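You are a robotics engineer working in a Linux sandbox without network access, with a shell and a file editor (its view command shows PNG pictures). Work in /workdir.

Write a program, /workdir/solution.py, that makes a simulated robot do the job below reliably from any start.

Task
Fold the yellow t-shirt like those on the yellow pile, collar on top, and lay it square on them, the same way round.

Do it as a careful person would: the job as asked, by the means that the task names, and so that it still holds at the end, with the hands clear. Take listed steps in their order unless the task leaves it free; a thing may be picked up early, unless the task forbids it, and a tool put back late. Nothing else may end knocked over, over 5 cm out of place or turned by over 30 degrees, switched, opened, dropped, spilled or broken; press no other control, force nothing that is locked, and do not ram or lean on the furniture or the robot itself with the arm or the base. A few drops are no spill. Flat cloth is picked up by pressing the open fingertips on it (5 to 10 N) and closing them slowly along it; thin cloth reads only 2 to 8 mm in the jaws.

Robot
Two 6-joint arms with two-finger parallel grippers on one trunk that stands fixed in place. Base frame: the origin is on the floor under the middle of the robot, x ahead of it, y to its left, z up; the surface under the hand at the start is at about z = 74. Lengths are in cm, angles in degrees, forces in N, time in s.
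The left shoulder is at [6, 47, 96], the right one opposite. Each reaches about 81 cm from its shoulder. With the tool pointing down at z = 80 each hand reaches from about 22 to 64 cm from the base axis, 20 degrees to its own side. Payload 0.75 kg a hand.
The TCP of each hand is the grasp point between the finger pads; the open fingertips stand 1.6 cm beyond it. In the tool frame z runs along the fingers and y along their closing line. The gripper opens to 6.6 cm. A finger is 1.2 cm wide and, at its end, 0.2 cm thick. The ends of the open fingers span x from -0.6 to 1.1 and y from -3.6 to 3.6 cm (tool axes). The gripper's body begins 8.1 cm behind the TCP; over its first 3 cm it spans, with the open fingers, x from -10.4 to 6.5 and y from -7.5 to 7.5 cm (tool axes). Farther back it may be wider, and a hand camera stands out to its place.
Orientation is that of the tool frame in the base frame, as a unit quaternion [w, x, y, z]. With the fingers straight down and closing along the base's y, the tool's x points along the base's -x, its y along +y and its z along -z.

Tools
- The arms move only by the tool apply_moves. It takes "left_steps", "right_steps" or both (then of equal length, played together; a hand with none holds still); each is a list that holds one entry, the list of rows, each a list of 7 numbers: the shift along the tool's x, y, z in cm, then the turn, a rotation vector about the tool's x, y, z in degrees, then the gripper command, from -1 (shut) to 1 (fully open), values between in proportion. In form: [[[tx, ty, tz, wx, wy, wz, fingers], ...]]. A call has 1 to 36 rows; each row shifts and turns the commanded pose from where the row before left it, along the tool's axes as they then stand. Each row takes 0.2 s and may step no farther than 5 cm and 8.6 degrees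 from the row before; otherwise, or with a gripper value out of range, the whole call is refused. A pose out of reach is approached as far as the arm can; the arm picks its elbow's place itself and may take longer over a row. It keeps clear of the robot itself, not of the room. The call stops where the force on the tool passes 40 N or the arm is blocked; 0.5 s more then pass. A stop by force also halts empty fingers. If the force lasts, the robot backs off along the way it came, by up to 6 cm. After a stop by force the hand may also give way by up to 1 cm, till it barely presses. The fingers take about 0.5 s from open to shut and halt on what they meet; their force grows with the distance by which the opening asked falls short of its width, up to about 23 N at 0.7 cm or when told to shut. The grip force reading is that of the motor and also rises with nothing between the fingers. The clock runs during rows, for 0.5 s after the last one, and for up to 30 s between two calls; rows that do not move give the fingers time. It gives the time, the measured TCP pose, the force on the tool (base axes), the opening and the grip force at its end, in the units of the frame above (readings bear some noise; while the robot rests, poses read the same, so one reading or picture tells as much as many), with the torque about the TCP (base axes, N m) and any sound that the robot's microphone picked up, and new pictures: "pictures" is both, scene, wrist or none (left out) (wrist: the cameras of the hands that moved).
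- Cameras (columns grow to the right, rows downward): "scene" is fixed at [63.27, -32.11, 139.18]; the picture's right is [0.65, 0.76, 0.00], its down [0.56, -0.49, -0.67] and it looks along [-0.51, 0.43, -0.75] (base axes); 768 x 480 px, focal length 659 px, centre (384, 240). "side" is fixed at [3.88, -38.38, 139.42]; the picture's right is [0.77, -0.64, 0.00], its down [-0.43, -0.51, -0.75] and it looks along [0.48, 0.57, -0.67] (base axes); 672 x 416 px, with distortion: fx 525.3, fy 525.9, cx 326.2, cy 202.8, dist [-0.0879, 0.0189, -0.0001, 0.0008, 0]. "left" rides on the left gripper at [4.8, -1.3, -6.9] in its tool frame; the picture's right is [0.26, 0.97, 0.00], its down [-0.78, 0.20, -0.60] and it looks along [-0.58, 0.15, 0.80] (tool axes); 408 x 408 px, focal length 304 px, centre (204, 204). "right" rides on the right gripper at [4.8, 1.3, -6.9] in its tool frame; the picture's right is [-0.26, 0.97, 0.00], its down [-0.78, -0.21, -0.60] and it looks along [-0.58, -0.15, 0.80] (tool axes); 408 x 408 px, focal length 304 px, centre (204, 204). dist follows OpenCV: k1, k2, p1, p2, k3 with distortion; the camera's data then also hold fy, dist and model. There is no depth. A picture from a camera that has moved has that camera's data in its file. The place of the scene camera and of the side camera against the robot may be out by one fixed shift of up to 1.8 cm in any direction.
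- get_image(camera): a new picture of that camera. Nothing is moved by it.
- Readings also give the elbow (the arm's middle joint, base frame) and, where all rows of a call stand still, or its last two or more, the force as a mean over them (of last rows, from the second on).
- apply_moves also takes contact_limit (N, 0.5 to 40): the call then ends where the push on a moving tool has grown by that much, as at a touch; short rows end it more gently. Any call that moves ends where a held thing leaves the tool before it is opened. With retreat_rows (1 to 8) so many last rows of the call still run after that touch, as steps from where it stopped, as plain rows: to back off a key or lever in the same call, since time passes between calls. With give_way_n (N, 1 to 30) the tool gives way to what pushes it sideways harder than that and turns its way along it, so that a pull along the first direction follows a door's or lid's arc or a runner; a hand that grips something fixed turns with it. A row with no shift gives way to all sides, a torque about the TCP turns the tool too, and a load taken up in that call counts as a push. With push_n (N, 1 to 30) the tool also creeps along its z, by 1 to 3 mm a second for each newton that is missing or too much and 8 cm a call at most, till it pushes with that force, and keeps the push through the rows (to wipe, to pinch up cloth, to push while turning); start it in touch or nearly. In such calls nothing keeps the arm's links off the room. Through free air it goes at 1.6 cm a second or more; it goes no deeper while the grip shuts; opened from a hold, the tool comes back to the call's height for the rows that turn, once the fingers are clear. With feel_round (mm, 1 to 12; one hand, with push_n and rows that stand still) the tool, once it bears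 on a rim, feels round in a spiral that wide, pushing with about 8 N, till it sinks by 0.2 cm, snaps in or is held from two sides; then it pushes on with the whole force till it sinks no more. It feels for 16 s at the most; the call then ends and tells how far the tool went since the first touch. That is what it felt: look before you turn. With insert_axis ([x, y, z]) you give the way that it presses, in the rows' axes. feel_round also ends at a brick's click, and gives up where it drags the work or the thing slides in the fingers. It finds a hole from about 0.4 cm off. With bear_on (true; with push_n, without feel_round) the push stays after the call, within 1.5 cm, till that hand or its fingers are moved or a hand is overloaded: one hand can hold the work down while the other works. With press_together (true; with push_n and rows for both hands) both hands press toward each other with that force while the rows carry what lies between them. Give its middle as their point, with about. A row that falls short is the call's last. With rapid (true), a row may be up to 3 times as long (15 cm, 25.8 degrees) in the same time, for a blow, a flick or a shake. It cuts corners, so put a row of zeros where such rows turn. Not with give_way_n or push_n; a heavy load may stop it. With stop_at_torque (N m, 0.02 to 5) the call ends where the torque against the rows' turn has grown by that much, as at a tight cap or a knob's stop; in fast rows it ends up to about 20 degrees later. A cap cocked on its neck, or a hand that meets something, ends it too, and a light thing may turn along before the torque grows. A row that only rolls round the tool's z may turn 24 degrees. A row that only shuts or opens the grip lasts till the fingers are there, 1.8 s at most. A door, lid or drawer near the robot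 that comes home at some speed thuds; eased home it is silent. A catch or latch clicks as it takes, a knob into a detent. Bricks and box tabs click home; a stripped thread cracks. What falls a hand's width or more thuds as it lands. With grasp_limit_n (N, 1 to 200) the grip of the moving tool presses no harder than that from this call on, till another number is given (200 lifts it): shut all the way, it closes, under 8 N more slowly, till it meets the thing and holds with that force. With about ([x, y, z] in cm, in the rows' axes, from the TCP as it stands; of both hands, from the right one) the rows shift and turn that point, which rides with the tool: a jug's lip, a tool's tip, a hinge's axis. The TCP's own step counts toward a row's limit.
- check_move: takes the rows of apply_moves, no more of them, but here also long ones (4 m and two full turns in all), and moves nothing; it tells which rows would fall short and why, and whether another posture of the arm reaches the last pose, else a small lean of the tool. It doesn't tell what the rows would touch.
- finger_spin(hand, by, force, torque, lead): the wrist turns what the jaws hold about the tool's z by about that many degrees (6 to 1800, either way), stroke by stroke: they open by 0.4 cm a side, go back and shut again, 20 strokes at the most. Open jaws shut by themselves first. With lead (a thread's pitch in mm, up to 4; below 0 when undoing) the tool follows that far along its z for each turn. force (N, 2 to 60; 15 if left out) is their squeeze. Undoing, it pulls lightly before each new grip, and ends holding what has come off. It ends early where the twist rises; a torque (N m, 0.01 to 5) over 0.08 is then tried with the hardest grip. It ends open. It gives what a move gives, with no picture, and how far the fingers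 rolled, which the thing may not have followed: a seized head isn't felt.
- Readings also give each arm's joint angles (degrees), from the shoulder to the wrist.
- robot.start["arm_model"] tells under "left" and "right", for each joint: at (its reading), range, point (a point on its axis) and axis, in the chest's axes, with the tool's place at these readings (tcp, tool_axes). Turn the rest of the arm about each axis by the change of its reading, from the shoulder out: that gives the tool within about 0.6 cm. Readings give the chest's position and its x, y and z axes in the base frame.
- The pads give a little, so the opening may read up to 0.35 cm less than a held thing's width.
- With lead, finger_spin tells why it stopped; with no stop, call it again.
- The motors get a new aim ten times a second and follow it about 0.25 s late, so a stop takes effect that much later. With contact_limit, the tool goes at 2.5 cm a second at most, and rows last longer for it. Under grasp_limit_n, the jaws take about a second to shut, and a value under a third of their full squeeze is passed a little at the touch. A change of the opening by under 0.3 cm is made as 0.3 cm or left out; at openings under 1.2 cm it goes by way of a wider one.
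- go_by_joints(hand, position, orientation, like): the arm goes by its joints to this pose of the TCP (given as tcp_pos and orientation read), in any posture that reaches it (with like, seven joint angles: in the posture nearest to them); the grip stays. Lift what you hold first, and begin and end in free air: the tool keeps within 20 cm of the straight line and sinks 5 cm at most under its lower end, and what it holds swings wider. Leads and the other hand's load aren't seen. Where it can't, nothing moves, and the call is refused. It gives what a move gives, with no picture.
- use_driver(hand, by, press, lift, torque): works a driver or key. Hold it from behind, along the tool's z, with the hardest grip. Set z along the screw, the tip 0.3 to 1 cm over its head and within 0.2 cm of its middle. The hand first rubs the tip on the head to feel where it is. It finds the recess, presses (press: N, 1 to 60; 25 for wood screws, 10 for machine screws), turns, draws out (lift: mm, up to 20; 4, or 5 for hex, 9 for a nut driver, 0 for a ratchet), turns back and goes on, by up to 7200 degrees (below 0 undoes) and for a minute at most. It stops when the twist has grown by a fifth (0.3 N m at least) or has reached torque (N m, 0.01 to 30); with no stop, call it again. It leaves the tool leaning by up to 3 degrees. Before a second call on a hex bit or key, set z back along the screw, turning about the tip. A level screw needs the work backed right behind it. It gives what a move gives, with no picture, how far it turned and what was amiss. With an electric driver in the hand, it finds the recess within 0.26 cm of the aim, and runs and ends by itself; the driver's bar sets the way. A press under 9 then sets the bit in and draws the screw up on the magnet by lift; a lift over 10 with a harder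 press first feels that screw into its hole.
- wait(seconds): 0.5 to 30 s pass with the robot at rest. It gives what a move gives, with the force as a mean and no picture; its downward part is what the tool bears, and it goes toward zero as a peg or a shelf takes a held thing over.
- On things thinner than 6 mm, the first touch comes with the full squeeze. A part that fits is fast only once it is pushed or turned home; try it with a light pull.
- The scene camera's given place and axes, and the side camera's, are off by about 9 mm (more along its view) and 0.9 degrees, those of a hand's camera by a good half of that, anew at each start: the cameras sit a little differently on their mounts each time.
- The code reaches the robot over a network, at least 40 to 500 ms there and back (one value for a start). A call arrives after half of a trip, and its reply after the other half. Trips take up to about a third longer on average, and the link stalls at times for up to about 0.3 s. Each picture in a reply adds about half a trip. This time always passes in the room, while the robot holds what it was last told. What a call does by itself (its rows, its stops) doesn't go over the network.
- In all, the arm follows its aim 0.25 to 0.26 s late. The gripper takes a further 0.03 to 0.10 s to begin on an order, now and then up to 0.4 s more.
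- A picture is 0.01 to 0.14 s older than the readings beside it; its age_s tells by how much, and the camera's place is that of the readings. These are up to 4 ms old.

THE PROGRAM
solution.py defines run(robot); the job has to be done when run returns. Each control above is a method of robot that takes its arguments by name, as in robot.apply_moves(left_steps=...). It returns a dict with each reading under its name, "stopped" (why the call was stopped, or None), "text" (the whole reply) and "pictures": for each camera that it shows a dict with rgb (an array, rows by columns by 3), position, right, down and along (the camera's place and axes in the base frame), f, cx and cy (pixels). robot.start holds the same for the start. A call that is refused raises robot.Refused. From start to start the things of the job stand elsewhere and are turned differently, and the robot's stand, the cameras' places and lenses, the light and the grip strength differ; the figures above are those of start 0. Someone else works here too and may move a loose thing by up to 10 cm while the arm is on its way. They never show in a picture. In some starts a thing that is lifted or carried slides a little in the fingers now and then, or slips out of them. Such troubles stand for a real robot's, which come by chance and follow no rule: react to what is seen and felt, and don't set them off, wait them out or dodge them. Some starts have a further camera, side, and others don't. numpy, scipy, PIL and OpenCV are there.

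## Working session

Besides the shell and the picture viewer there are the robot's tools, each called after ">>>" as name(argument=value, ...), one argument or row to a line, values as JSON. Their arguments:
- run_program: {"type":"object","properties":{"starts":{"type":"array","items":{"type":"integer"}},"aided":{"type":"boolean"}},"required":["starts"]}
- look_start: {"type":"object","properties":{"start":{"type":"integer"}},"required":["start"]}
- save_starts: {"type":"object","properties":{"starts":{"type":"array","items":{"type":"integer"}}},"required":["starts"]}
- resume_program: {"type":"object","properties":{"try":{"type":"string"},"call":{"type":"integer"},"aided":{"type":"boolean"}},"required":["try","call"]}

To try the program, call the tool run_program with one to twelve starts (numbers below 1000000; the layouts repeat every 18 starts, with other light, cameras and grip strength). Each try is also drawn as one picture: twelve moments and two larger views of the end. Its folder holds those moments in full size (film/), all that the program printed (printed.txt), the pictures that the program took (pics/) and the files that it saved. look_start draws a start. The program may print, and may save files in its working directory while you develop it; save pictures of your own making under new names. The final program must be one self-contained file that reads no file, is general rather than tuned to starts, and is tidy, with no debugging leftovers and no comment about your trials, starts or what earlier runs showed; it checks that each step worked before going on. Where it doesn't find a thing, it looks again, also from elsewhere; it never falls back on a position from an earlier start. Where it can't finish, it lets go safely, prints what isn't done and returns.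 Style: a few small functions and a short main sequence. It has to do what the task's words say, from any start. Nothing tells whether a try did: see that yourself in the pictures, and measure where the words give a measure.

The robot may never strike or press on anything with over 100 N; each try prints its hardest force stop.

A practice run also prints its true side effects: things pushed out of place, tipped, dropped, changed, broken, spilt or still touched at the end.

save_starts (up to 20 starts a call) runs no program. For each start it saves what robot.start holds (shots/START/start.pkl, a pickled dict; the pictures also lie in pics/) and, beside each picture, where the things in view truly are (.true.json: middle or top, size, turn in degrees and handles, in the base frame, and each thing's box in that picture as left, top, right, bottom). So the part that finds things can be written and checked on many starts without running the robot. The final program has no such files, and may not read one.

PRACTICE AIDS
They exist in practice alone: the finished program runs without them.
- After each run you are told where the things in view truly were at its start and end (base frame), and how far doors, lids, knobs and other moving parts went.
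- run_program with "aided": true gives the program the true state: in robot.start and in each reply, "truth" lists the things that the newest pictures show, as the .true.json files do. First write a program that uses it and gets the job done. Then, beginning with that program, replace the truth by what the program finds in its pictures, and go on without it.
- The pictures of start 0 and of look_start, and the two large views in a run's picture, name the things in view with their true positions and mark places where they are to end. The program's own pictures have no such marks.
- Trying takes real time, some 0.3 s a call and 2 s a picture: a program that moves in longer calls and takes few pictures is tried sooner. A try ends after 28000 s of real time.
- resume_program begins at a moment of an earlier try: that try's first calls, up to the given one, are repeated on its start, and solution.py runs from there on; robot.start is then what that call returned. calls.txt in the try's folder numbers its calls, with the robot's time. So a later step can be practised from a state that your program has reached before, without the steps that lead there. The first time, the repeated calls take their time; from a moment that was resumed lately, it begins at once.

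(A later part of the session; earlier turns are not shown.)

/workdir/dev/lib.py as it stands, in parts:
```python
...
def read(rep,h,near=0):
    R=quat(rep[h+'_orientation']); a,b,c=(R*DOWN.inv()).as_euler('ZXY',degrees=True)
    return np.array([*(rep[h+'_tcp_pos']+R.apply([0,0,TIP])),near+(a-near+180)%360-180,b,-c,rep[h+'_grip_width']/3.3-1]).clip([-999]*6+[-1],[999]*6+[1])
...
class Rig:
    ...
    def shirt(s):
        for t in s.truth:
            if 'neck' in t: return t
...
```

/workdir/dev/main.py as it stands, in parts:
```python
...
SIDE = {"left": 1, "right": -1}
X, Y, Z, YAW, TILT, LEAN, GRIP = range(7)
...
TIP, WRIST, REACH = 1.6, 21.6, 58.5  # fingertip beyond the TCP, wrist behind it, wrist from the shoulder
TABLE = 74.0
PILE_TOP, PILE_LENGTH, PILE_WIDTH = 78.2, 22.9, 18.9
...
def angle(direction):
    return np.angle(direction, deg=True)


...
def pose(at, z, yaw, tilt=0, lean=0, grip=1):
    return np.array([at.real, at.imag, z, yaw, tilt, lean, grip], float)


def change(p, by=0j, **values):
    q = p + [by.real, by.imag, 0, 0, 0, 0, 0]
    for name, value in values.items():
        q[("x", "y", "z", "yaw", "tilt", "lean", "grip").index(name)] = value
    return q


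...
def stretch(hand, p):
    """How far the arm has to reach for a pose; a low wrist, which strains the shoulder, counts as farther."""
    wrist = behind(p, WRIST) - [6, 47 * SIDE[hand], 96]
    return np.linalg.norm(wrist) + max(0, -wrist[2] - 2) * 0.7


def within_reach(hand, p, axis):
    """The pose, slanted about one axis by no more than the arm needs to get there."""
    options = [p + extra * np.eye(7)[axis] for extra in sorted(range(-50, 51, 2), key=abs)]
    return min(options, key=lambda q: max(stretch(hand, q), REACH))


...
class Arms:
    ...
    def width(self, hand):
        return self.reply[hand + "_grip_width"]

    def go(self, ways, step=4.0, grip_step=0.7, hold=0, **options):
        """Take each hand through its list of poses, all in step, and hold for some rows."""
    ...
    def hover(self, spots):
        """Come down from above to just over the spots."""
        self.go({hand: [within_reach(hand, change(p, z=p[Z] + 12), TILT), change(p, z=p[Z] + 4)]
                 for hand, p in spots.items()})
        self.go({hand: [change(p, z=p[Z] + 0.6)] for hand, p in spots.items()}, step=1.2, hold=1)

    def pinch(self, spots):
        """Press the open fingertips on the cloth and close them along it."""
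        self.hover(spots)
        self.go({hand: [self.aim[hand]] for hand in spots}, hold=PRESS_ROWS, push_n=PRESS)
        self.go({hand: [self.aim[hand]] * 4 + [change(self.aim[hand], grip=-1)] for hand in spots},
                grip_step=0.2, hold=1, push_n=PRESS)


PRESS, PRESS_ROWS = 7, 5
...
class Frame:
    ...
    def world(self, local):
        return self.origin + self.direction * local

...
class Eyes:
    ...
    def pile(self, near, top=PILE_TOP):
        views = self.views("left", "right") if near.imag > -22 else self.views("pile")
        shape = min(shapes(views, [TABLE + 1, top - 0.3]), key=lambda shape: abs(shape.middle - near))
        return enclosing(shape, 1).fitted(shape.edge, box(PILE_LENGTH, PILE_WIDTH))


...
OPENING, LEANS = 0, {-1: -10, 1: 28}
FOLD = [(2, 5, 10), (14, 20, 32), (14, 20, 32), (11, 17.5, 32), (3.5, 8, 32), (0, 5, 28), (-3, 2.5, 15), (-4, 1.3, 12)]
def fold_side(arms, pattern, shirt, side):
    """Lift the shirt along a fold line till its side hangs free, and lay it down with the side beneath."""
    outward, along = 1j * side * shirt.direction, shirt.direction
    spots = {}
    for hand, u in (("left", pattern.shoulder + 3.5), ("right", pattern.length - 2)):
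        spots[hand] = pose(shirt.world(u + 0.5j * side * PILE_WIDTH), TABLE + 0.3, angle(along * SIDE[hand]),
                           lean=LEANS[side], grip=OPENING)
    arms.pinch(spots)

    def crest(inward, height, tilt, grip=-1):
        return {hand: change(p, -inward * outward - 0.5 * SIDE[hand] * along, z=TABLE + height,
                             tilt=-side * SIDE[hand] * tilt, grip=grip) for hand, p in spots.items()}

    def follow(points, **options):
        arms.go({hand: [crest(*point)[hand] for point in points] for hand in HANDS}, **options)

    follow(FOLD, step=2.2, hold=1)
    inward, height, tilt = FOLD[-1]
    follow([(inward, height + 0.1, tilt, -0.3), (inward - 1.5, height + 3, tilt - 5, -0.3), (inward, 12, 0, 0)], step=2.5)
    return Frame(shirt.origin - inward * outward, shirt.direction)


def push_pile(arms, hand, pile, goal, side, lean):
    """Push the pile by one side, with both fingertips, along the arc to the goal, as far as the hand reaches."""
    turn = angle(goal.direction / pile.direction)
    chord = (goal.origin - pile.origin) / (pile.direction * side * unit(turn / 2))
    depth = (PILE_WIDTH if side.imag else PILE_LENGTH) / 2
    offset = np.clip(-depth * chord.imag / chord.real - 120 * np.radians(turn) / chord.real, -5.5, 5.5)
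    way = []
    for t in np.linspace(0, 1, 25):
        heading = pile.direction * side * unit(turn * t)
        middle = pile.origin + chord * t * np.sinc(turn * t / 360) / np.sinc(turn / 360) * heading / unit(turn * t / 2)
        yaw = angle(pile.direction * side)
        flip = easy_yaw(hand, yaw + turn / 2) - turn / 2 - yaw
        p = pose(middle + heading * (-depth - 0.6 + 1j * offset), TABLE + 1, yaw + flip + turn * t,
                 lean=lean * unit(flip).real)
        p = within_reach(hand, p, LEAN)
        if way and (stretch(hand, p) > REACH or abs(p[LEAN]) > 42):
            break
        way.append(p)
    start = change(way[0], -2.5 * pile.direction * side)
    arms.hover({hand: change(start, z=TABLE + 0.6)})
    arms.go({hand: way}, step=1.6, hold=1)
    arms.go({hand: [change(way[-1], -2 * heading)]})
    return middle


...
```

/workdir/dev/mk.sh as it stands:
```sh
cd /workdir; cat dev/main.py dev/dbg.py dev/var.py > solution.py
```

```bash
cd /workdir && grep -h -i -E "left the|slip|stopped|STOP" runs/00[5-9]*/log.txt runs/010*/log.txt runs/00[5-9]*/calls.txt 2>/dev/null | cut -c1-260 | sort | uniq -c | sort -rn | head -20; ls runs/009_start1 runs/009_start1/pics | head -40; head -30 runs/009_start1/calls.txt | cut -c1-200
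```

```text
      1  41 scoop   t=107.3 r [ 53.6 -12.8  76.4  -1.7  45.3   0.    0.7] off [ 0.  0.  0. -0.  0.  0.] F [ 2.1  1.8 -0.4] w 5.65 ['stopped in row 9 (right hand): the force on the tool passed its limit at 40 N (the readings are from after the stop); the commanded pose
      1  40 look    t=90.3 w=410 r [ 37.1 -35.7 102.    0.    0.  -15.    1. ] off [ 2.8  1.3 -1.6 -0.4  1.3  1.3] F [-2.5 -0.9 -1.6] w 6.57 ['stops so far: 1, the hardest at 40 N']
      1  39 open    t=86.5 w=407 r [ 31.6 -39.   92.  -88.    0.    0.    0.2] off [ 2.8  1.6 -2.4 -0.2  0.2 -1. ] F [ 0.6  0.5 -1.2] w 4.07 ['stops so far: 1, the hardest at 40 N']
      1  37 scoop   t=96.2 r [ 35.  -13.4  75.7  -1.8  35.4  -0.8   0.7] off [0. 0. 0. 0. 0. 0.] F [ 1.6  0.6 -0.8] w 5.66 ['stopped in row 4 (right hand): the force on the tool passed its limit at 40 N (the readings are from after the stop); the commanded pose is now
      1  36 lay     t=82.9 w=399 r [ 27.6 -39.   79.3 -88.    0.    0.   -1. ] off [ 3.3  2.  -1.8 -0.1  1.2 -1.3] F [-3.2 -1.8  6.5] w 0.11 ['stops so far: 1, the hardest at 40 N', 'stopped in row 10 (right hand): the force on the tool passed its limit at 40 N (the r
      1  35 lay     t=77.8 r [49.8 -2.5 85.3  1.  -4.8 27.2 -1. ] off [0. 0. 0. 0. 0. 0.] F [-4.2 -3.7 -0.5] w 0.2 ['stopped in row 9 (left hand): the force on the tool passed its limit at 40 N (the readings are from after the stop); the commanded pose is now the meas
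      1  35 lay     t=77.8 l [  37.4   -7.3   74.5 -179.9   12.5  -32.6   -1. ] off [0. 0. 0. 0. 0. 0.] F [ 1.5 -5.5  2. ] w 0.7 ['stopped in row 9 (left hand): the force on the tool passed its limit at 40 N (the readings are from after the stop); the commanded pose i
      1  27 pinch   t=59.2 r [50.   1.5 75.1  3.9  0.8 27.1 -1. ] off [0. 0. 0. 0. 0. 0.] F [-1.2 -0.5  2.6] w 1.1 ['stopped in row 5 (right hand): the held thing left the tool; the commanded pose is now the measured one']
      1  27 pinch   t=59.2 l [  33.4    0.2   76.4 -176.    -0.1  -26.3   -1. ] off [0. 0. 0. 0. 0. 0.] F [-0.3  2.2  0.6] w 0.81 ['stopped in row 5 (right hand): the held thing left the tool; the commanded pose is now the measured one']
      1  27 away    t=45.1 w=339 r [ 32. -26.  98.  90.   0.   0.   1.] off [ -1.1   6.8 -11.8  14.8 -59.7  -4.4] F [-0.5  0.5  0.9] w 4.3 ["left hand out of reach, approached as far as the arm can: row 2 (row 2: the arm would meet the robot's body; short by 1.5 cm an
      1  27 away    t=45.1 w=339 l [ 32.  26.  98. -90.   0.   0.   1.] off [ -0.6  -8.6 -13.8 -17.8  66.9 -14.9] F [0.2 1.6 1.6] w 4.23 ["left hand out of reach, approached as far as the arm can: row 2 (row 2: the arm would meet the robot's body; short by 1.5 cm and 
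      1  26 open    t=44.1 w=336 r [ 52.2 -15.9  88.   94.4  10.   30.    0. ] off [-16.2  -0.8   1.2  11.1 -66.  -27.6] F [ 0.9  3.2 -1.9] w 3.29 ['stops so far: 1, the hardest at 46 N']
      1  26 open    t=44.1 w=336 l [ 49.4  19.8  88.  -85.6 -10.   30.    0. ] off [-14.8  -4.   -1.  -16.5  75.7 -32.7] F [ 0.1 -0.5  2.2] w 3.13 ['stops so far: 1, the hardest at 46 N']
      1  24 pinch   t=73.4 r [50.6  0.9 75.  -2.4  0.9 31.8 -1. ] off [0. 0. 0. 0. 0. 0.] F [-1.3 -3.2  1.8] w 1.68 ['stopped in row 6 (right hand): the held thing left the tool; the commanded pose is now the measured one']
      1  24 pinch   t=73.4 l [  34.5    1.    74.5 -182.6   -0.   -31.4   -1. ] off [0. 0. 0. 0. 0. 0.] F [-1.   1.5  1.5] w 1.54 ['stopped in row 6 (right hand): the held thing left the tool; the commanded pose is now the measured one']
      1  23 lower   t=41.2 w=316 r [ 51.2 -16.   75.6  94.4  38.   30.   -1. ] off [ -4.7  -3.7   8.8  -3.5 -68.2 -16.7] F [-2.7 -1.5  0.7] w 0.0 ['stops so far: 1, the hardest at 46 N']
      1  23 lower   t=41.2 w=316 l [ 48.5  19.7  75.6 -85.6 -38.   30.   -1. ] off [ -3.3   0.9   7.    1.3  77.  -19. ] F [ 0.2 -0.5 -3.3] w 0.41 ['stops so far: 1, the hardest at 46 N']
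      1  22 lower   t=39.5 w=304 r [ 48.2 -16.2  79.5  94.4  38.   30.   -1. ] off [ -6.4  -3.4   3.5  -3.4 -68.4 -16.7] F [-3.5 -3.   1.6] w 0.0 ['stops so far: 1, the hardest at 46 N']
      1  22 lower   t=39.5 w=304 l [ 45.5  19.5  79.5 -85.6 -38.   30.   -1. ] off [ -4.6   0.3   1.    1.2  77.3 -19.1] F [ 0.4 -1.5 -2.5] w 0.41 ['stops so far: 1, the hardest at 46 N']
      1  21 lift    t=37.4 w=288 r [ 40.8 -16.8  89.   94.4  38.   30.   -1. ] off [ -9.9  -2.   -9.9  -3.4 -68.9 -17.4] F [ 2.2  2.7 -3.1] w 0.0 ["left hand out of reach, approached as far as the arm can: row 3 (row 3: the arm would meet the robot's body; short by 1.
runs/009_start1:
calls.txt
film
film.png
log.pkl
log.txt
pics
printed.txt
solution.py

runs/009_start1/pics:
000_left.json
000_left.png
000_right.json
000_right.png
000_scene.json
000_scene.png
000_side.json
000_side.png
001_left.json
001_left.png
001_right.json
001_right.png
001_scene.json
001_scene.png
002_left.json
002_left.png
002_right.json
002_right.png
003_left.json
003_left.png
003_right.json
003_right.png
005_left.json
005_left.png
005_right.json
005_right.png
006_left.json
006_left.png
006_right.json
1 3.8 s apply_moves
2 6.4 s apply_moves
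3 9.3 s apply_moves
4 12.6 s apply_moves
5 17.1 s apply_moves
6 21.5 s apply_moves
7 25.6 s apply_moves
8 28.4 s apply_moves
9 30.7 s apply_moves
10 33.6 s apply_moves
11 36.7 s apply_moves
12 39.5 s apply_moves
13 41.6 s apply_moves
14 44.5 s apply_moves
15 47.2 s apply_moves
16 49.8 s apply_moves
17 51.9 s apply_moves
18 54.4 s apply_moves
19 57.5 s apply_moves
```

```bash
cd /workdir && python3 - <<'E'
s=open('dev/main.py').read()
s=s.replace('''        self.go({hand: [self.aim[hand]] * 4 + [change(self.aim[hand], grip=-1)] for hand in spots},
                grip_step=0.2, hold=1, push_n=PRESS)
''','''        for _ in range(4):
            try:
                return self.go({hand: [self.aim[hand]] * 4 + [change(self.aim[hand], grip=-1)] for hand in spots},
                               grip_step=0.2, hold=1, push_n=PRESS)
            except Trouble:
                for hand in spots:
                    self.aim[hand][GRIP] = self.width(hand) / 3.3 - 1.1
''')
s=s.replace('''    start = change(way[0], -2.5 * pile.direction * side)
    arms.hover({hand: change(start, z=TABLE + 0.6)})''','''    arms.hover({hand: within_reach(hand, change(way[0], -2.5 * pile.direction * side, z=TABLE + 0.6), LEAN)})''')
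s=s.replace('''    return np.linalg.norm(wrist) + max(0, -wrist[2] - 2) * 0.7''','''    return np.linalg.norm(wrist) + max(0, -wrist[2] - 1) * 0.7''')
s=s.replace('''        if way and (stretch(hand, p) > REACH or abs(p[LEAN]) > 42):''','''        if way and (stretch(hand, p) > REACH or abs(p[LEAN]) > 40):''')
s=s.replace('''        spots[hand] = pose(shirt.world(u + 0.5j * side * PILE_WIDTH), TABLE + 0.3, angle(along * SIDE[hand]),
                           lean=LEANS[side], grip=OPENING)''','''        spots[hand] = pose(shirt.world(u + 0.5j * side * PILE_WIDTH), TABLE + 0.3, angle(along * SIDE[hand]),
                           lean=LEANS[side], grip=OPENING)''')
open('dev/main.py','w').write(s)
E
cat > dev/var.py <<'E'
F0=[(2, 5, 10), (14, 20, 32), (14, 20, 32), (11, 17.5, 32), (3.5, 8, 32), (0, 5, 28), (-3, 2.5, 15), (-4, 1.3, 12)]
F1=[(2, 5, 10), (13, 17.5, 32), (13, 17.5, 32), (10, 15, 32), (3.5, 7, 32), (0, 3, 30), (-1.5, 1.3, 20)]
F2=[(2, 5, 10), (14, 20, 32), (14, 20, 32), (11, 17.5, 32), (3.5, 8, 32), (-1, 4, 30), (-4, 1.3, 30)]
VARIANTS={2:dict(FOLD=F1),7:dict(FOLD=F1),12:dict(FOLD=F2),14:dict(FOLD=F2),10:dict(FOLD=F1,PRESS=5),13:dict(PRESS=5),3:dict(PRESS=9)}
E
sh dev/mk.sh; python3 dev/dry2.py 0 1 2 3 5 6 7 8 9 10 12 13 14 16 | grep -v goal
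```

```text
== 0
== mid 34.7-28.4j
== 1
== mid 42.7-17.9j
== 2
LIMIT fold_side left [ 17.4  29.1  48.9  33.1  48.7 -91.6  50.1] [ 21.9  69.2  59.2  37.7  94.6 -68.2  62.5]
LIMIT fold_side right [ 17.3  29.   48.9  33.1  48.7 -91.8  50.1] [ 21.8  69.1  59.2  37.6  94.5 -68.3  62.5]
== mid 34.9-26.2j
== 3
LIMIT fold_side left [ 17.4  29.1  48.9  33.1  48.7 -91.6  50.1] [ 21.9  69.2  59.2  37.7  94.6 -68.2  62.5]
LIMIT fold_side right [ 17.3  29.   48.9  33.1  48.7 -91.8  50.1] [ 21.8  69.1  59.2  37.6  94.5 -68.3  62.5]
== mid 41.5-21.3j
== 5
LIMIT fold_side left [ 17.4  29.1  48.9  33.1  48.7 -91.6  50.1] [ 21.9  69.2  59.2  37.7  94.6 -68.2  62.5]
LIMIT fold_side right [ 17.3  29.   48.9  33.1  48.7 -91.8  50.1] [ 21.8  69.1  59.2  37.6  94.5 -68.3  62.5]
== mid 39.3-21.4j
== 6
LIMIT fold_side left [ 17.4  29.1  48.9  33.1  48.7 -91.6  50.1] [ 21.9  69.2  59.2  37.7  94.6 -68.2  62.5]
LIMIT fold_side right [ 17.3  29.   48.9  33.1  48.7 -91.8  50.1] [ 21.8  69.1  59.2  37.6  94.5 -68.3  62.5]
== mid 42.9-24.6j
== 7
LIMIT fold_side left [ 17.4  29.1  48.9  33.1  48.7 -91.6  50.1] [ 21.9  69.2  59.2  37.7  94.6 -68.2  62.5]
LIMIT fold_side right [ 17.3  29.   48.9  33.1  48.7 -91.8  50.1] [ 21.8  69.1  59.2  37.6  94.5 -68.3  62.5]
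== mid 39.6-25.5j
== 8
LIMIT fold_side left [ 17.4  29.1  48.9  33.1  48.7 -91.6  50.1] [ 21.9  69.2  59.2  37.7  94.6 -68.2  62.5]
LIMIT fold_side right [ 17.3  29.   48.9  33.1  48.7 -91.8  50.1] [ 21.8  69.1  59.2  37.6  94.5 -68.3  62.5]
== mid 40.0-21.0j
== 9
LIMIT fold_side left [ 17.4  29.1  48.9  33.1  48.7 -91.6  50.1] [ 21.9  69.2  59.2  37.7  94.6 -68.2  62.5]
LIMIT fold_side right [ 17.3  29.   48.9  33.1  48.7 -91.8  50.1] [ 21.8  69.1  59.2  37.6  94.5 -68.3  62.5]
== mid 42.8-20.1j
== 10
LIMIT fold_side left [ 17.4  29.1  48.9  33.1  48.7 -91.6  50.1] [ 21.9  69.2  59.2  37.7  94.6 -68.2  62.5]
LIMIT fold_side right [ 17.3  29.   48.9  33.1  48.7 -91.8  50.1] [ 21.8  69.1  59.2  37.6  94.5 -68.3  62.5]
== mid 38.5-22.4j
== 12
LIMIT fold_side left [ 44.4  19.9  35.  -53.   40.6 -37.2  20.9] [64.7 35.1 47.9 -8.4 59.7 21.7 38.3]
LIMIT fold_side right [ 44.3  19.7  34.9 -53.2  40.5 -37.2  20.9] [64.7 35.  47.9 -8.4 59.6 21.8 38.3]
LIMIT fold_side left [ 51.   17.4  35.  -53.   40.6 -35.9  20.9] [64.7 28.5 42.2 -6.8 67.  21.7 31.5]
LIMIT fold_side right [ 51.   17.3  34.9 -53.2  40.5 -35.9  20.9] [64.7 28.4 42.1 -6.8 66.9 21.8 31.5]
LIMIT fold_side left [ 17.   21.5  46.5  34.9  45.  -93.9  46.6] [ 23.6  82.6  60.8  38.2 103.4 -62.2  64. ]
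LIMIT fold_side right [ 16.9  21.4  46.4  34.9  45.  -94.1  46.6] [ 23.5  82.6  60.7  38.2 103.5 -62.3  64. ]
LIMIT fold_side left [ 17.   38.9  52.4  29.8  62.6 -82.3  54.5] [ 20.1  82.6  60.8  36.5 103.5 -62.2  64. ]
LIMIT fold_side right [ 16.9  38.8  52.3  29.8  62.6 -82.4  54.5] [ 20.   82.6  60.7  36.4 103.5 -62.2  64. ]
== mid 38.6-24.9j
== 13
LIMIT fold_side left [ 44.4  19.9  35.  -53.   40.6 -37.2  20.9] [64.7 35.1 47.9 -8.4 59.7 21.7 38.3]
LIMIT fold_side right [ 44.3  19.7  34.9 -53.2  40.5 -37.2  20.9] [64.7 35.  47.9 -8.4 59.6 21.8 38.3]
LIMIT fold_side left [ 51.   17.4  35.  -53.   40.6 -35.9  20.9] [64.7 28.5 42.2 -6.8 67.  21.7 31.5]
LIMIT fold_side right [ 51.   17.3  34.9 -53.2  40.5 -35.9  20.9] [64.7 28.4 42.1 -6.8 66.9 21.8 31.5]
LIMIT fold_side left [ 17.   21.5  46.5  34.9  45.  -93.9  46.6] [ 23.6  82.6  60.8  38.2 103.4 -62.2  64. ]
LIMIT fold_side right [ 16.9  21.4  46.4  34.9  45.  -94.1  46.6] [ 23.5  82.6  60.7  38.2 103.5 -62.3  64. ]
LIMIT fold_side left [ 17.   38.9  52.4  29.8  62.6 -82.3  54.5] [ 20.1  82.6  60.8  36.5 103.5 -62.2  64. ]
LIMIT fold_side right [ 16.9  38.8  52.3  29.8  62.6 -82.4  54.5] [ 20.   82.6  60.7  36.4 103.5 -62.2  64. ]
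== mid 34.4-28.6j
== 14
LIMIT fold_side left [ 44.4  19.9  35.  -53.   40.6 -37.2  20.9] [64.7 35.1 47.9 -8.4 59.7 21.7 38.3]
LIMIT fold_side right [ 44.3  19.7  34.9 -53.2  40.5 -37.2  20.9] [64.7 35.  47.9 -8.4 59.6 21.8 38.3]
LIMIT fold_side left [ 51.   17.4  35.  -53.   40.6 -35.9  20.9] [64.7 28.5 42.2 -6.8 67.  21.7 31.5]
LIMIT fold_side right [ 51.   17.3  34.9 -53.2  40.5 -35.9  20.9] [64.7 28.4 42.1 -6.8 66.9 21.8 31.5]
LIMIT fold_side left [ 17.   21.5  46.5  34.9  45.  -93.9  46.6] [ 23.6  82.6  60.8  38.2 103.4 -62.2  64. ]
LIMIT fold_side right [ 16.9  21.4  46.4  34.9  45.  -94.1  46.6] [ 23.5  82.6  60.7  38.2 103.5 -62.3  64. ]
LIMIT fold_side left [ 17.   38.9  52.4  29.8  62.6 -82.3  54.5] [ 20.1  82.6  60.8  36.5 103.5 -62.2  64. ]
LIMIT fold_side right [ 16.9  38.8  52.3  29.8  62.6 -82.4  54.5] [ 20.   82.6  60.7  36.4 103.5 -62.2  64. ]
== mid 37.1-24.9j
== 16
LIMIT fold_side left [ 44.4  19.9  35.  -53.   40.6 -37.2  20.9] [64.7 35.1 47.9 -8.4 59.7 21.7 38.3]
LIMIT fold_side right [ 44.3  19.7  34.9 -53.2  40.5 -37.2  20.9] [64.7 35.  47.9 -8.4 59.6 21.8 38.3]
LIMIT fold_side left [ 51.   17.4  35.  -53.   40.6 -35.9  20.9] [64.7 28.5 42.2 -6.8 67.  21.7 31.5]
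LIMIT fold_side right [ 51.   17.3  34.9 -53.2  40.5 -35.9  20.9] [64.7 28.4 42.1 -6.8 66.9 21.8 31.5]
LIMIT fold_side left [ 17.   21.5  46.5  34.9  45.  -93.9  46.6] [ 23.6  82.6  60.8  38.2 103.4 -62.2  64. ]
LIMIT fold_side right [ 16.9  21.4  46.4  34.9  45.  -94.1  46.6] [ 23.5  82.6  60.7  38.2 103.5 -62.3  64. ]
LIMIT fold_side left [ 17.   38.9  52.4  29.8  62.6 -82.3  54.5] [ 20.1  82.6  60.8  36.5 103.5 -62.2  64. ]
LIMIT fold_side right [ 16.9  38.8  52.3  29.8  62.6 -82.4  54.5] [ 20.   82.6  60.7  36.4 103.5 -62.2  64. ]
== mid 39.0-23.5j
```

```bash
cd /workdir && cat > dev/var.py <<'E'
F1=[(2, 5, 10), (13, 17.5, 32), (13, 17.5, 32), (10, 15, 32), (3.5, 7, 32), (0, 3, 28), (-1.5, 1.3, 18)]
VARIANTS={2:dict(FOLD=F1),7:dict(FOLD=F1),10:dict(FOLD=F1,PRESS=5),13:dict(PRESS=5),3:dict(PRESS=9)}
E
sh dev/mk.sh
```

```text
(no output)
```

>>> run_program(
  starts=[0,2,3,6,7,10,13,14],
  aided=true,
)

```text
start 0: the program ran to its end; ended at 49 s after 16 calls; force stops 0; side effects: club tee is still touched; picture: runs/011_start0/film.png
truly, at the start (base frame, cm): yellow t-shirt middle [42.2, -7.2, 74.2], its own corners (two of the hem, then the upper outer ends) [[66.1, -22.8, 74.2], [64.6, 10.4, 74.2], [29.6, 17.4, 74.3], [31.9, -33.0, 74.3]], the middle of its top edge [21.9, -8.2, 74.2], 100% lying open; folded yellow t-shirt middle [37.2, -45.5, 77.1], turned -57.0 degrees; letter cube middle [26.1, 32.8, 75.6], turned -86.0 degrees; round bead middle [30.5, 35.2, 75.7], turned -74.0 degrees; folded yellow t-shirt middle [37.5, -46.6, 75.0], turned -59.0 degrees; beadable pen middle [40.8, 40.0, 83.0], turned -90.0 degrees; letter cube middle [26.1, 37.6, 75.6], turned -90.0 degrees; end ball middle [30.5, 40.0, 75.7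], turned -90.0 degrees; pin board middle [28.3, 40.0, 74.7], turned -90.0 degrees; letter cube middle [26.1, 42.4, 75.6], turned -94.0 degrees; round bead middle [30.5, 44.8, 75.7], turned -82.0 degrees; letter cube middle [26.1, 47.2, 75.6], turned -98.0 degrees
truly, at the end (base frame, cm): yellow t-shirt middle [43.0, -2.4, 74.9], its own corners (two of the hem, then the upper outer ends) [[41.8, -24.7, 74.2], [60.7, -23.0, 74.4], [63.3, 13.0, 74.3], [32.5, 9.2, 74.1]], the middle of its top edge [36.8, 16.0, 74.2], 79% lying open; folded yellow t-shirt middle [37.2, -45.5, 77.1], turned -57.0 degrees; folded yellow t-shirt middle [37.5, -46.6, 75.0], turned -59.0 degrees; letter cube middle [26.1, 32.8, 75.6], turned -86.0 degrees; round bead middle [30.5, 35.2, 75.7], turned -74.0 degrees; letter cube middle [26.1, 37.6, 75.6], turned -90.0 degrees; end ball middle [30.5, 40.0, 75.7], turned -90.0 degrees; pin board middle [28.3, 40.0, 74.7], turned -90.0 degrees; letter cube middle [26.1, 42.4, 75.6], turned -94.0 degrees; beadable pen middle [40.8, 40.0, 83.0], turned -90.0 degrees; round bead middle [30.5, 44.8, 75.7], turned -82.0 degrees; letter cube middle [26.1, 47.2, 75.6], turned -98.0 degrees

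start 2: the program ran to its end; ended at 65 s after 24 calls; force stops 0; side effects: club tee is still touched; picture: runs/011_start2/film.png
truly, at the start (base frame, cm): yellow t-shirt middle [41.7, 2.0, 74.2], its own corners (two of the hem, then the upper outer ends) [[65.7, -13.4, 74.2], [63.9, 19.8, 74.2], [28.9, 26.6, 74.3], [31.5, -23.8, 74.3]], the middle of its top edge [21.4, 0.9, 74.2], 100% lying open; letter cube middle [26.1, 37.8, 75.6], turned -86.0 degrees; round bead middle [30.5, 40.2, 75.7], turned -74.0 degrees; beadable pen middle [40.8, 45.0, 83.0], turned -90.0 degrees; folded yellow t-shirt middle [34.1, -44.0, 77.1], turned -75.0 degrees; letter cube middle [26.1, 42.6, 75.6], turned -90.0 degrees; end ball middle [30.5, 45.0, 75.7], turned -90.0 degrees; folded yellow t-shirt middle [34.3, -44.3, 75.0], turned -77.0 degrees; pin board middle [28.3, 45.0, 74.7], turned -90.0 degrees; letter cube middle [26.1, 47.4, 75.6], turned -94.0 degrees; round bead middle [30.5, 49.8, 75.7], turned -82.0 degrees
truly, at the end (base frame, cm): yellow t-shirt middle [41.4, 3.0, 75.4], its own corners (two of the hem, then the upper outer ends) [[40.0, -19.8, 74.2], [47.3, -18.0, 76.3], [41.4, 14.6, 74.1], [43.9, 12.5, 74.1]], the middle of its top edge [40.4, 22.3, 75.1], 53% lying open; beadable pen middle [40.8, 45.0, 83.0], turned -90.0 degrees; round bead middle [30.5, 40.2, 75.7], turned -74.0 degrees; letter cube middle [26.1, 37.8, 75.6], turned -86.0 degrees; end ball middle [30.5, 45.0, 75.7], turned -90.0 degrees; folded yellow t-shirt middle [34.1, -44.0, 77.1], turned -75.0 degrees; letter cube middle [26.1, 42.6, 75.6], turned -90.0 degrees; pin board middle [28.3, 45.0, 74.7], turned -90.0 degrees; folded yellow t-shirt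 middle [34.3, -44.3, 75.0], turned -77.0 degrees; leaflet middle [74.2, 41.5, 87.3], turned -90.0 degrees; round bead middle [30.5, 49.8, 75.7], turned -82.0 degrees; letter cube middle [26.1, 47.4, 75.6], turned -94.0 degrees; letter cube middle [26.1, 52.2, 75.6], turned -98.0 degrees

start 3: the program ran to its end; ended at 47 s after 16 calls; force stops 0; side effects: club tee is still touched; picture: runs/011_start3/film.png
truly, at the start (base frame, cm): yellow t-shirt middle [41.7, -3.0, 74.2], its own corners (two of the hem, then the upper outer ends) [[65.7, -18.5, 74.2], [63.9, 14.8, 74.2], [28.9, 21.6, 74.3], [31.5, -28.8, 74.3]], the middle of its top edge [21.4, -4.1, 74.2], 100% lying open; folded yellow t-shirt middle [44.6, -45.1, 77.1], turned -113.0 degrees; folded yellow t-shirt middle [44.0, -45.3, 75.0], turned -115.0 degrees; letter cube middle [26.1, 32.8, 75.6], turned -86.0 degrees; round bead middle [30.5, 35.2, 75.7], turned -74.0 degrees; letter cube middle [26.1, 37.6, 75.6], turned -90.0 degrees; beadable pen middle [40.8, 40.0, 83.0], turned -90.0 degrees; end ball middle [30.5, 40.0, 75.7], turned -90.0 degrees; pin board middle [28.3, 40.0, 74.7], turned -90.0 degrees
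truly, at the end (base frame, cm): yellow t-shirt middle [42.2, 1.8, 74.7], its own corners (two of the hem, then the upper outer ends) [[38.8, -21.0, 74.1], [59.5, -19.2, 74.3], [64.1, 15.8, 74.3], [35.9, 14.4, 74.2]], the middle of its top edge [38.1, 21.5, 74.2], 83% lying open; letter cube middle [26.1, 32.8, 75.6], turned -86.0 degrees; end ball middle [30.5, 40.0, 75.7], turned -90.0 degrees; pin board middle [28.3, 40.0, 74.7], turned -90.0 degrees; folded yellow t-shirt middle [44.6, -45.1, 77.1], turned -113.0 degrees; folded yellow t-shirt middle [44.0, -45.3, 75.0], turned -115.0 degrees; letter cube middle [26.1, 42.4, 75.6], turned -94.0 degrees; beadable pen middle [40.8, 40.0, 83.0], turned -90.0 degrees; round bead middle [30.5, 44.8, 75.7], turned -82.0 degrees; letter cube middle [26.1, 47.2, 75.6], turned -98.0 degrees

start 6: the program ran to its end; ended at 164 s after 52 calls; force stops 0; side effects: club pile was pushed out of place; picture: runs/011_start6/film.png
truly, at the start (base frame, cm): yellow t-shirt middle [41.7, 2.0, 74.2], its own corners (two of the hem, then the upper outer ends) [[65.7, -13.5, 74.2], [63.9, 19.8, 74.2], [28.9, 26.6, 74.3], [31.5, -23.8, 74.3]], the middle of its top edge [21.4, 0.9, 74.2], 100% lying open; letter cube middle [26.1, 37.8, 75.6], turned -86.0 degrees; round bead middle [30.5, 40.2, 75.7], turned -74.0 degrees; beadable pen middle [40.8, 45.0, 83.0], turned -90.0 degrees; letter cube middle [26.1, 42.6, 75.6], turned -90.0 degrees; end ball middle [30.5, 45.0, 75.7], turned -90.0 degrees; pin board middle [28.3, 45.0, 74.7], turned -90.0 degrees; letter cube middle [26.1, 47.4, 75.6], turned -94.0 degrees; round bead middle [30.5, 49.8, 75.7], turned -82.0 degrees
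truly, at the end (base frame, cm): yellow t-shirt middle [40.0, -18.8, 78.6], its own corners (two of the hem, then the upper outer ends) [[46.5, -4.6, 79.6], [51.8, -26.9, 74.7], [45.4, -19.0, 78.7], [43.8, -11.1, 78.7]], the middle of its top edge [50.4, -17.3, 78.9], 35% lying open; folded yellow t-shirt middle [39.8, -16.3, 77.1], turned -68.0 degrees; folded yellow t-shirt middle [40.2, -17.3, 75.0], turned -70.0 degrees

start 7: the program ran to its end; ended at 66 s after 24 calls; force stops 0; side effects: club tee is still touched; picture: runs/011_start7/film.png
truly, at the start (base frame, cm): yellow t-shirt middle [41.7, 2.0, 74.2], its own corners (two of the hem, then the upper outer ends) [[65.7, -13.5, 74.2], [63.9, 19.8, 74.2], [28.9, 26.6, 74.3], [31.5, -23.8, 74.3]], the middle of its top edge [21.4, 0.9, 74.2], 100% lying open; beadable pen middle [40.8, 45.0, 83.0], turned -90.0 degrees; end ball middle [30.5, 45.0, 75.7], turned -90.0 degrees; pin board middle [28.3, 45.0, 74.7], turned -90.0 degrees; round bead middle [30.5, 49.8, 75.7], turned -82.0 degrees; leaflet middle [74.2, 41.5, 87.3], turned -90.0 degrees; letter cube middle [26.1, 52.2, 75.6], turned -98.0 degrees
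truly, at the end (base frame, cm): yellow t-shirt middle [40.5, 3.4, 75.4], its own corners (two of the hem, then the upper outer ends) [[41.6, -19.4, 74.2], [47.7, -18.6, 77.4], [46.0, 17.3, 74.1], [45.3, 13.9, 74.7]], the middle of its top edge [37.6, 22.6, 74.2], 48% lying open; beadable pen middle [40.8, 45.0, 83.0], turned -90.0 degrees; folded yellow t-shirt middle [46.0, -45.0, 77.1], turned -71.0 degrees; end ball middle [30.5, 45.0, 75.7], turned -90.0 degrees; folded yellow t-shirt middle [46.2, -45.5, 75.0], turned -74.0 degrees; pin board middle [28.3, 45.0, 74.7], turned -90.0 degrees; round bead middle [30.5, 49.8, 75.7], turned -82.0 degrees; leaflet middle [74.2, 41.5, 87.3], turned -90.0 degrees; letter cube middle [26.1, 52.2, 75.6], turned -98.0 degrees

start 10: the program ran to its end; ended at 183 s after 67 calls; force stops 0; side effects: club tee is still touched; picture: runs/011_start10/film.png
truly, at the start (base frame, cm): yellow t-shirt middle [41.7, 2.0, 74.2], its own corners (two of the hem, then the upper outer ends) [[65.7, -13.5, 74.2], [63.9, 19.8, 74.2], [28.9, 26.6, 74.3], [31.5, -23.8, 74.3]], the middle of its top edge [21.4, 0.9, 74.2], 100% lying open; letter cube middle [26.1, 37.8, 75.6], turned -86.0 degrees; round bead middle [30.5, 40.2, 75.7], turned -74.0 degrees; beadable pen middle [40.8, 45.0, 83.0], turned -90.0 degrees; letter cube middle [26.1, 42.6, 75.6], turned -90.0 degrees; end ball middle [30.5, 45.0, 75.7], turned -90.0 degrees; pin board middle [28.3, 45.0, 74.7], turned -90.0 degrees; folded yellow t-shirt middle [37.8, -45.2, 77.1], turned -109.0 degrees; letter cube middle [26.1, 47.4, 75.6], turned -94.0 degrees; round bead middle [30.5, 49.8, 75.7], turned -82.0 degrees; folded yellow t-shirt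 middle [37.3, -45.8, 75.0], turned -111.0 degrees; letter cube middle [26.1, 52.2, 75.6], turned -98.0 degrees
truly, at the end (base frame, cm): yellow t-shirt middle [29.9, -42.5, 78.7], its own corners (two of the hem, then the upper outer ends) [[42.4, -39.9, 79.2], [33.8, -54.9, 76.2], [33.3, -47.4, 78.6], [34.1, -43.4, 78.6]], the middle of its top edge [39.6, -47.8, 78.3], 31% lying open; folded yellow t-shirt middle [35.3, -42.7, 77.1], turned -117.0 degrees; folded yellow t-shirt middle [34.9, -43.0, 75.0], turned -117.0 degrees; letter cube middle [26.1, 37.8, 75.6], turned -86.0 degrees; round bead middle [30.5, 40.2, 75.7], turned -74.0 degrees; beadable pen middle [40.8, 45.0, 83.0], turned -90.0 degrees; letter cube middle [26.1, 42.6, 75.6], turned -90.0 degrees

start 13: the program ran to its end; ended at 162 s after 57 calls; force stops 1, the hardest at 40 N; side effects: club pile was pushed out of place; picture: runs/011_start13/film.png
truly, at the start (base frame, cm): yellow t-shirt middle [41.7, 2.0, 74.2], its own corners (two of the hem, then the upper outer ends) [[65.7, -13.5, 74.2], [63.9, 19.8, 74.2], [28.9, 26.6, 74.3], [31.5, -23.8, 74.3]], the middle of its top edge [21.4, 0.9, 74.2], 100% lying open; folded yellow t-shirt middle [35.8, -37.7, 77.1], turned -58.0 degrees; folded yellow t-shirt middle [36.1, -38.9, 75.0], turned -61.0 degrees; letter cube middle [26.1, 37.8, 75.6], turned -86.0 degrees; round bead middle [30.5, 40.2, 75.7], turned -74.0 degrees; letter cube middle [26.1, 42.6, 75.6], turned -90.0 degrees
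truly, at the end (base frame, cm): yellow t-shirt middle [34.2, -15.3, 78.5], its own corners (two of the hem, then the upper outer ends) [[43.0, -5.1, 78.9], [42.3, -26.1, 74.9], [40.0, -15.8, 78.7], [42.8, -6.3, 79.3]], the middle of its top edge [45.5, -19.2, 78.3], 36% lying open; folded yellow t-shirt middle [37.5, -12.4, 77.1], turned -88.0 degrees; folded yellow t-shirt middle [37.5, -13.4, 75.0], turned -90.0 degrees; letter cube middle [26.1, 37.8, 75.6], turned -86.0 degrees; round bead middle [30.5, 40.2, 75.7], turned -74.0 degrees; letter cube middle [26.1, 42.6, 75.6], turned -90.0 degrees

start 14: the program ran to its end; ended at 162 s after 57 calls; force stops 1, the hardest at 40 N; side effects: club pile was pushed out of place; picture: runs/011_start14/film.png
truly, at the start (base frame, cm): yellow t-shirt middle [41.7, 2.0, 74.2], its own corners (two of the hem, then the upper outer ends) [[65.7, -13.5, 74.2], [63.9, 19.8, 74.2], [28.9, 26.6, 74.3], [31.5, -23.8, 74.3]], the middle of its top edge [21.4, 0.9, 74.2], 100% lying open; letter cube middle [26.1, 37.8, 75.6], turned -86.0 degrees; round bead middle [30.5, 40.2, 75.7], turned -74.0 degrees; beadable pen middle [40.8, 45.0, 83.0], turned -90.0 degrees; letter cube middle [26.1, 42.6, 75.6], turned -90.0 degrees; end ball middle [30.5, 45.0, 75.7], turned -90.0 degrees; pin board middle [28.3, 45.0, 74.7], turned -90.0 degrees; letter cube middle [26.1, 47.4, 75.6], turned -94.0 degrees; round bead middle [30.5, 49.8, 75.7], turned -82.0 degrees; letter cube middle [26.1, 52.2, 75.6], turned -98.0 degrees; folded yellow t-shirt middle [37.1, -38.7, 77.1], turned -88.0 degrees
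truly, at the end (base frame, cm): yellow t-shirt middle [35.4, -18.2, 78.8], its own corners (two of the hem, then the upper outer ends) [[42.7, -9.7, 79.6], [44.8, -25.6, 74.4], [43.0, -19.6, 78.7], [40.4, -12.3, 78.9]], the middle of its top edge [46.4, -17.0, 78.3], 33% lying open; folded yellow t-shirt middle [35.9, -15.4, 77.1], turned -79.0 degrees; folded yellow t-shirt middle [36.3, -15.9, 75.0], turned -80.0 degrees; letter cube middle [26.1, 37.8, 75.6], turned -86.0 degrees; round bead middle [30.5, 40.2, 75.7], turned -74.0 degrees
```

```bash
cd /workdir; for s in 0 2 3 6 7 10 13 14; do echo == $s; grep -E "PINCH|ERR|CRASH|Trouble|VARIANT" runs/011_start$s/log.txt | cut -c1-250; done; cat dev/m.py
```

```text
== 0
VARIANT 0 {}
PINCH fold_side/pinch [0.16, 0.31]
 16 fold_side t=49 l [ 24.4  10.   75.3 -74.2  12.  -10.   -1. ] off [ 3.6  1.2  3.3  0.1 15.2 -0.4] F [-0.2 -1.   1.8] w 0.16 ERR left hand out of reach, approached as far as the arm can: row 25 (row 25: the arm would meet the robot's body; short by
 16 fold_side t=49 r [ 34.7 -26.6  75.3 105.8 -12.  -10.   -1. ] off [ 2.2  0.5  2.2  0.3 -9.5 -0.1] F [-0.9 -1.6  0.3] w 0.27 ERR left hand out of reach, approached as far as the arm can: row 25 (row 25: the arm would meet the robot's body; short by
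CRASH ~^^^^^^^^^^^^^^^^^^^^^^^^^^^^^^^^^^^^^^^^^^^^^^^^^^^^^^^^^^^^^^^^^^^^^^^^^^^^^^^^
    raise Trouble(trouble)
<run_path>.Trouble: left hand out of reach, approached as far as the arm can: row 25 (row 25: the arm would meet the robot's body; short by 1.4 cm and 5.0 degrees)
== 2
VARIANT 2 {'FOLD': [(2, 5, 10), (13, 17.5, 32), (13, 17.5, 32), (10, 15, 32), (3.5, 7, 32), (0, 3, 28), (-1.5, 1.3, 18)]}
PINCH fold_side/pinch [0.33, 0.18]
PINCH fold_side/pinch [0.29, 0.17]
 24 fold_side t=65 l [ 50.7  19.5  75.3 -82.8 -18.   28.   -1. ] off [ -3.2  -0.4   2.4   0.2 -12.2  -0.7] F [-5.3  1.5  1.2] w 0.27 ERR right hand out of reach, approached as far as the arm can: row 21 (row 21: joint 2 at its end (1 is at the should
 24 fold_side t=65 r [ 55.4 -18.   75.3  97.2  18.   28.   -1. ] off [-4.1 -0.   3.4  0.3 12.9 -0.3] F [ 3.8  1.6 -1. ] w 0.17 ERR right hand out of reach, approached as far as the arm can: row 21 (row 21: joint 2 at its end (1 is at the shoulder); s
CRASH ^^^^^^^^^^^^^^^^^^^^^^^^^^^^^^^^^^^^^^^^^^^^^^^^^^^^^^^^^^^^^^^^^^^^^^^^^^
    raise Trouble(trouble)
<run_path>.Trouble: right hand out of reach, approached as far as the arm can: row 21 (row 21: joint 2 at its end (1 is at the shoulder); short by 1.7 cm and 1.0 degrees)
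== 3
VARIANT 3 {'PRESS': 9}
PINCH fold_side/pinch [0.33, 0.33]
 16 fold_side t=47 l [ 25.7  14.7  75.3 -76.8  12.  -10.   -1. ] off [ 1.5  0.6  1.7 -0.   6.7 -0.3] F [-0.3  1.   0.5] w 0.31 ERR left hand out of reach, approached as far as the arm can: row 26 (row 26: the arm would meet the robot's body; short by
 16 fold_side t=47 r [ 34.4 -22.5  75.3 103.2 -12.  -10.   -1. ] off [ 0.5 -0.2  0.5  0.6 -2.5 -0.7] F [-1.  -2.   0.4] w 0.33 ERR left hand out of reach, approached as far as the arm can: row 26 (row 26: the arm would meet the robot's body; short by
CRASH ~^^^^^^^^^^^^^^^^^^^^^^^^^^^^^^^^^^^^^^^^^^^^^^^^^^^^^^^^^^^^^^^^^^^^^^^^^^^^^^^^
    raise Trouble(trouble)
<run_path>.Trouble: left hand out of reach, approached as far as the arm can: row 26 (row 26: the arm would meet the robot's body; short by 1.0 cm and 4.0 degrees)
== 6
VARIANT 6 {}
PINCH fold_side/pinch [0.35, 0.66]
PINCH fold_side/pinch [0.35, 0.35]
PINCH fold_onto/pinch [0.49, 0.69]
 52 fold_onto t=164 l [ 29.8 -12.6  90.2 -68.8   6.   12.   -0.2] off [-0.8  0.7 -2.8 -0.4 -3.4 -1.2] F [-0.6  1.8  0.7] w 2.6 ERR left hand out of reach, approached as far as the arm can: row 8 (row 8: the arm is stretched; short by 1.9 cm and 3.0 d
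 52 fold_onto t=164 r [ 36.3 -29.4  90.2 111.2  20.   26.   -0.2] off [-0.6 -0.3 -1.1 -0.   2.  -0.5] F [ 0.1 -0.6 -2.7] w 2.65 ERR left hand out of reach, approached as far as the arm can: row 8 (row 8: the arm is stretched; short by 1.9 cm and 3.0 
CRASH tions)
    raise Trouble(trouble)
<run_path>.Trouble: left hand out of reach, approached as far as the arm can: row 8 (row 8: the arm is stretched; short by 1.9 cm and 3.0 degrees)
== 7
VARIANT 7 {'FOLD': [(2, 5, 10), (13, 17.5, 32), (13, 17.5, 32), (10, 15, 32), (3.5, 7, 32), (0, 3, 28), (-1.5, 1.3, 18)]}
PINCH fold_side/pinch [0.3, 0.32]
PINCH fold_side/pinch [0.25, 0.16]
 24 fold_side t=66 l [ 48.9  20.5  75.3 -79.7 -18.   28.   -1. ] off [ -4.5  -0.6   3.8  -0.1 -13.2  -0.5] F [-3.7 -0.4  1.1] w 0.25 ERR right hand out of reach, approached as far as the arm can: row 20 (row 20: joint 2 at its end (1 is at the should
 24 fold_side t=66 r [ 55.7 -16.7  75.3 100.3  18.   28.   -1. ] off [-5.7 -0.7  4.7 -0.2 14.6 -0.8] F [0.9 1.4 0.8] w 0.16 ERR right hand out of reach, approached as far as the arm can: row 20 (row 20: joint 2 at its end (1 is at the shoulder); shor
CRASH ^^^^^^^^^^^^^^^^^^^^^^^^^^^^^^^^^^^^^^^^^^^^^^^^^^^^^^^^^^^^^^^^^^^^^^^^^^
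    raise Trouble(trouble)
<run_path>.Trouble: right hand out of reach, approached as far as the arm can: row 20 (row 20: joint 2 at its end (1 is at the shoulder); short by 1.9 cm and 1.0 degrees)
== 10
VARIANT 10 {'FOLD': [(2, 5, 10), (13, 17.5, 32), (13, 17.5, 32), (10, 15, 32), (3.5, 7, 32), (0, 3, 28), (-1.5, 1.3, 18)], 'PRESS': 5}
PINCH fold_side/pinch [0.32, 0.32]
PINCH fold_side/pinch [0.3, 0.28]
PINCH fold_onto/pinch [0.64, 0.62]
== 13
VARIANT 13 {'PRESS': 5}
PINCH fold_side/pinch [0.33, 0.37]
PINCH fold_side/pinch [0.26, 0.33]
PINCH fold_onto/pinch [0.63, 0.67]
 57 push_pile t=162 l [ 31.4 -17.2  75.  -73.4   0.   36.    1. ] off [  4.1  15.4  -0.1 -12.   -0.5  -6.7] F [ 1.8 -1.6  4.6] w 6.59 ERR stopped in row 3 (left hand): the force on the tool passed its limit at 40 N (the readings are from after the st
CRASH ay}, step=1.6, hold=1)
    raise Trouble(trouble)
<run_path>.Trouble: stopped in row 3 (left hand): the force on the tool passed its limit at 40 N (the readings are from after the stop); the commanded pose is now the measured one
== 14
VARIANT 14 {}
PINCH fold_side/pinch [0.3, 0.34]
PINCH fold_side/pinch [0.3, 0.23]
PINCH fold_onto/pinch [0.72, 0.68]
 57 push_pile t=162 l [ 37.9 -13.6  75.  -82.9   0.   40.    1. ] off [ -2.3   9.1  -0.1   4.   -0.7 -11.4] F [ 2.6 -4.4  3.2] w 6.57 ERR stopped in row 3 (left hand): the force on the tool passed its limit at 40 N (the readings are from after the st
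CRASH ay}, step=1.6, hold=1)
    raise Trouble(trouble)
<run_path>.Trouble: stopped in row 3 (left hand): the force on the tool passed its limit at 40 N (the readings are from after the stop); the commanded pose is now the measured one
import sys,cv2,numpy as np,os
# usage: m.py out height ncols files...
out,H,nc=sys.argv[1],int(sys.argv[2]),int(sys.argv[3]); ims=[]
for f in sys.argv[4:]:
    im=cv2.imread(f)
    if im is None: continue
    im=cv2.resize(im,(int(im.shape[1]*H/im.shape[0]),H),interpolation=cv2.INTER_AREA if H<im.shape[0] else cv2.INTER_CUBIC)
    cv2.putText(im,os.path.basename(f)[:-4],(3,14),0,.5,(0,0,255),1); ims.append(im)
rows=[np.hstack(ims[i:i+nc]) for i in range(0,len(ims),nc)]; W=max(r.shape[1] for r in rows)
cv2.imwrite(out,np.vstack([np.pad(r,((0,0),(0,W-r.shape[1]),(0,0))) for r in rows]))
```

```bash
cd /workdir && python3 dev/m.py /tmp/a.png 250 4 runs/011_start{6,10,13,14}/L0{3,4,5,6}.png; ls runs/011_start10/*.png
```

```text
runs/011_start10/L01.png
runs/011_start10/L02.png
runs/011_start10/L03.png
runs/011_start10/L04.png
runs/011_start10/L05.png
runs/011_start10/L06.png
runs/011_start10/L07.png
runs/011_start10/L08.png
runs/011_start10/L09.png
runs/011_start10/L10.png
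runs/011_start10/L11.png
runs/011_start10/L12.png
runs/011_start10/film.png
```

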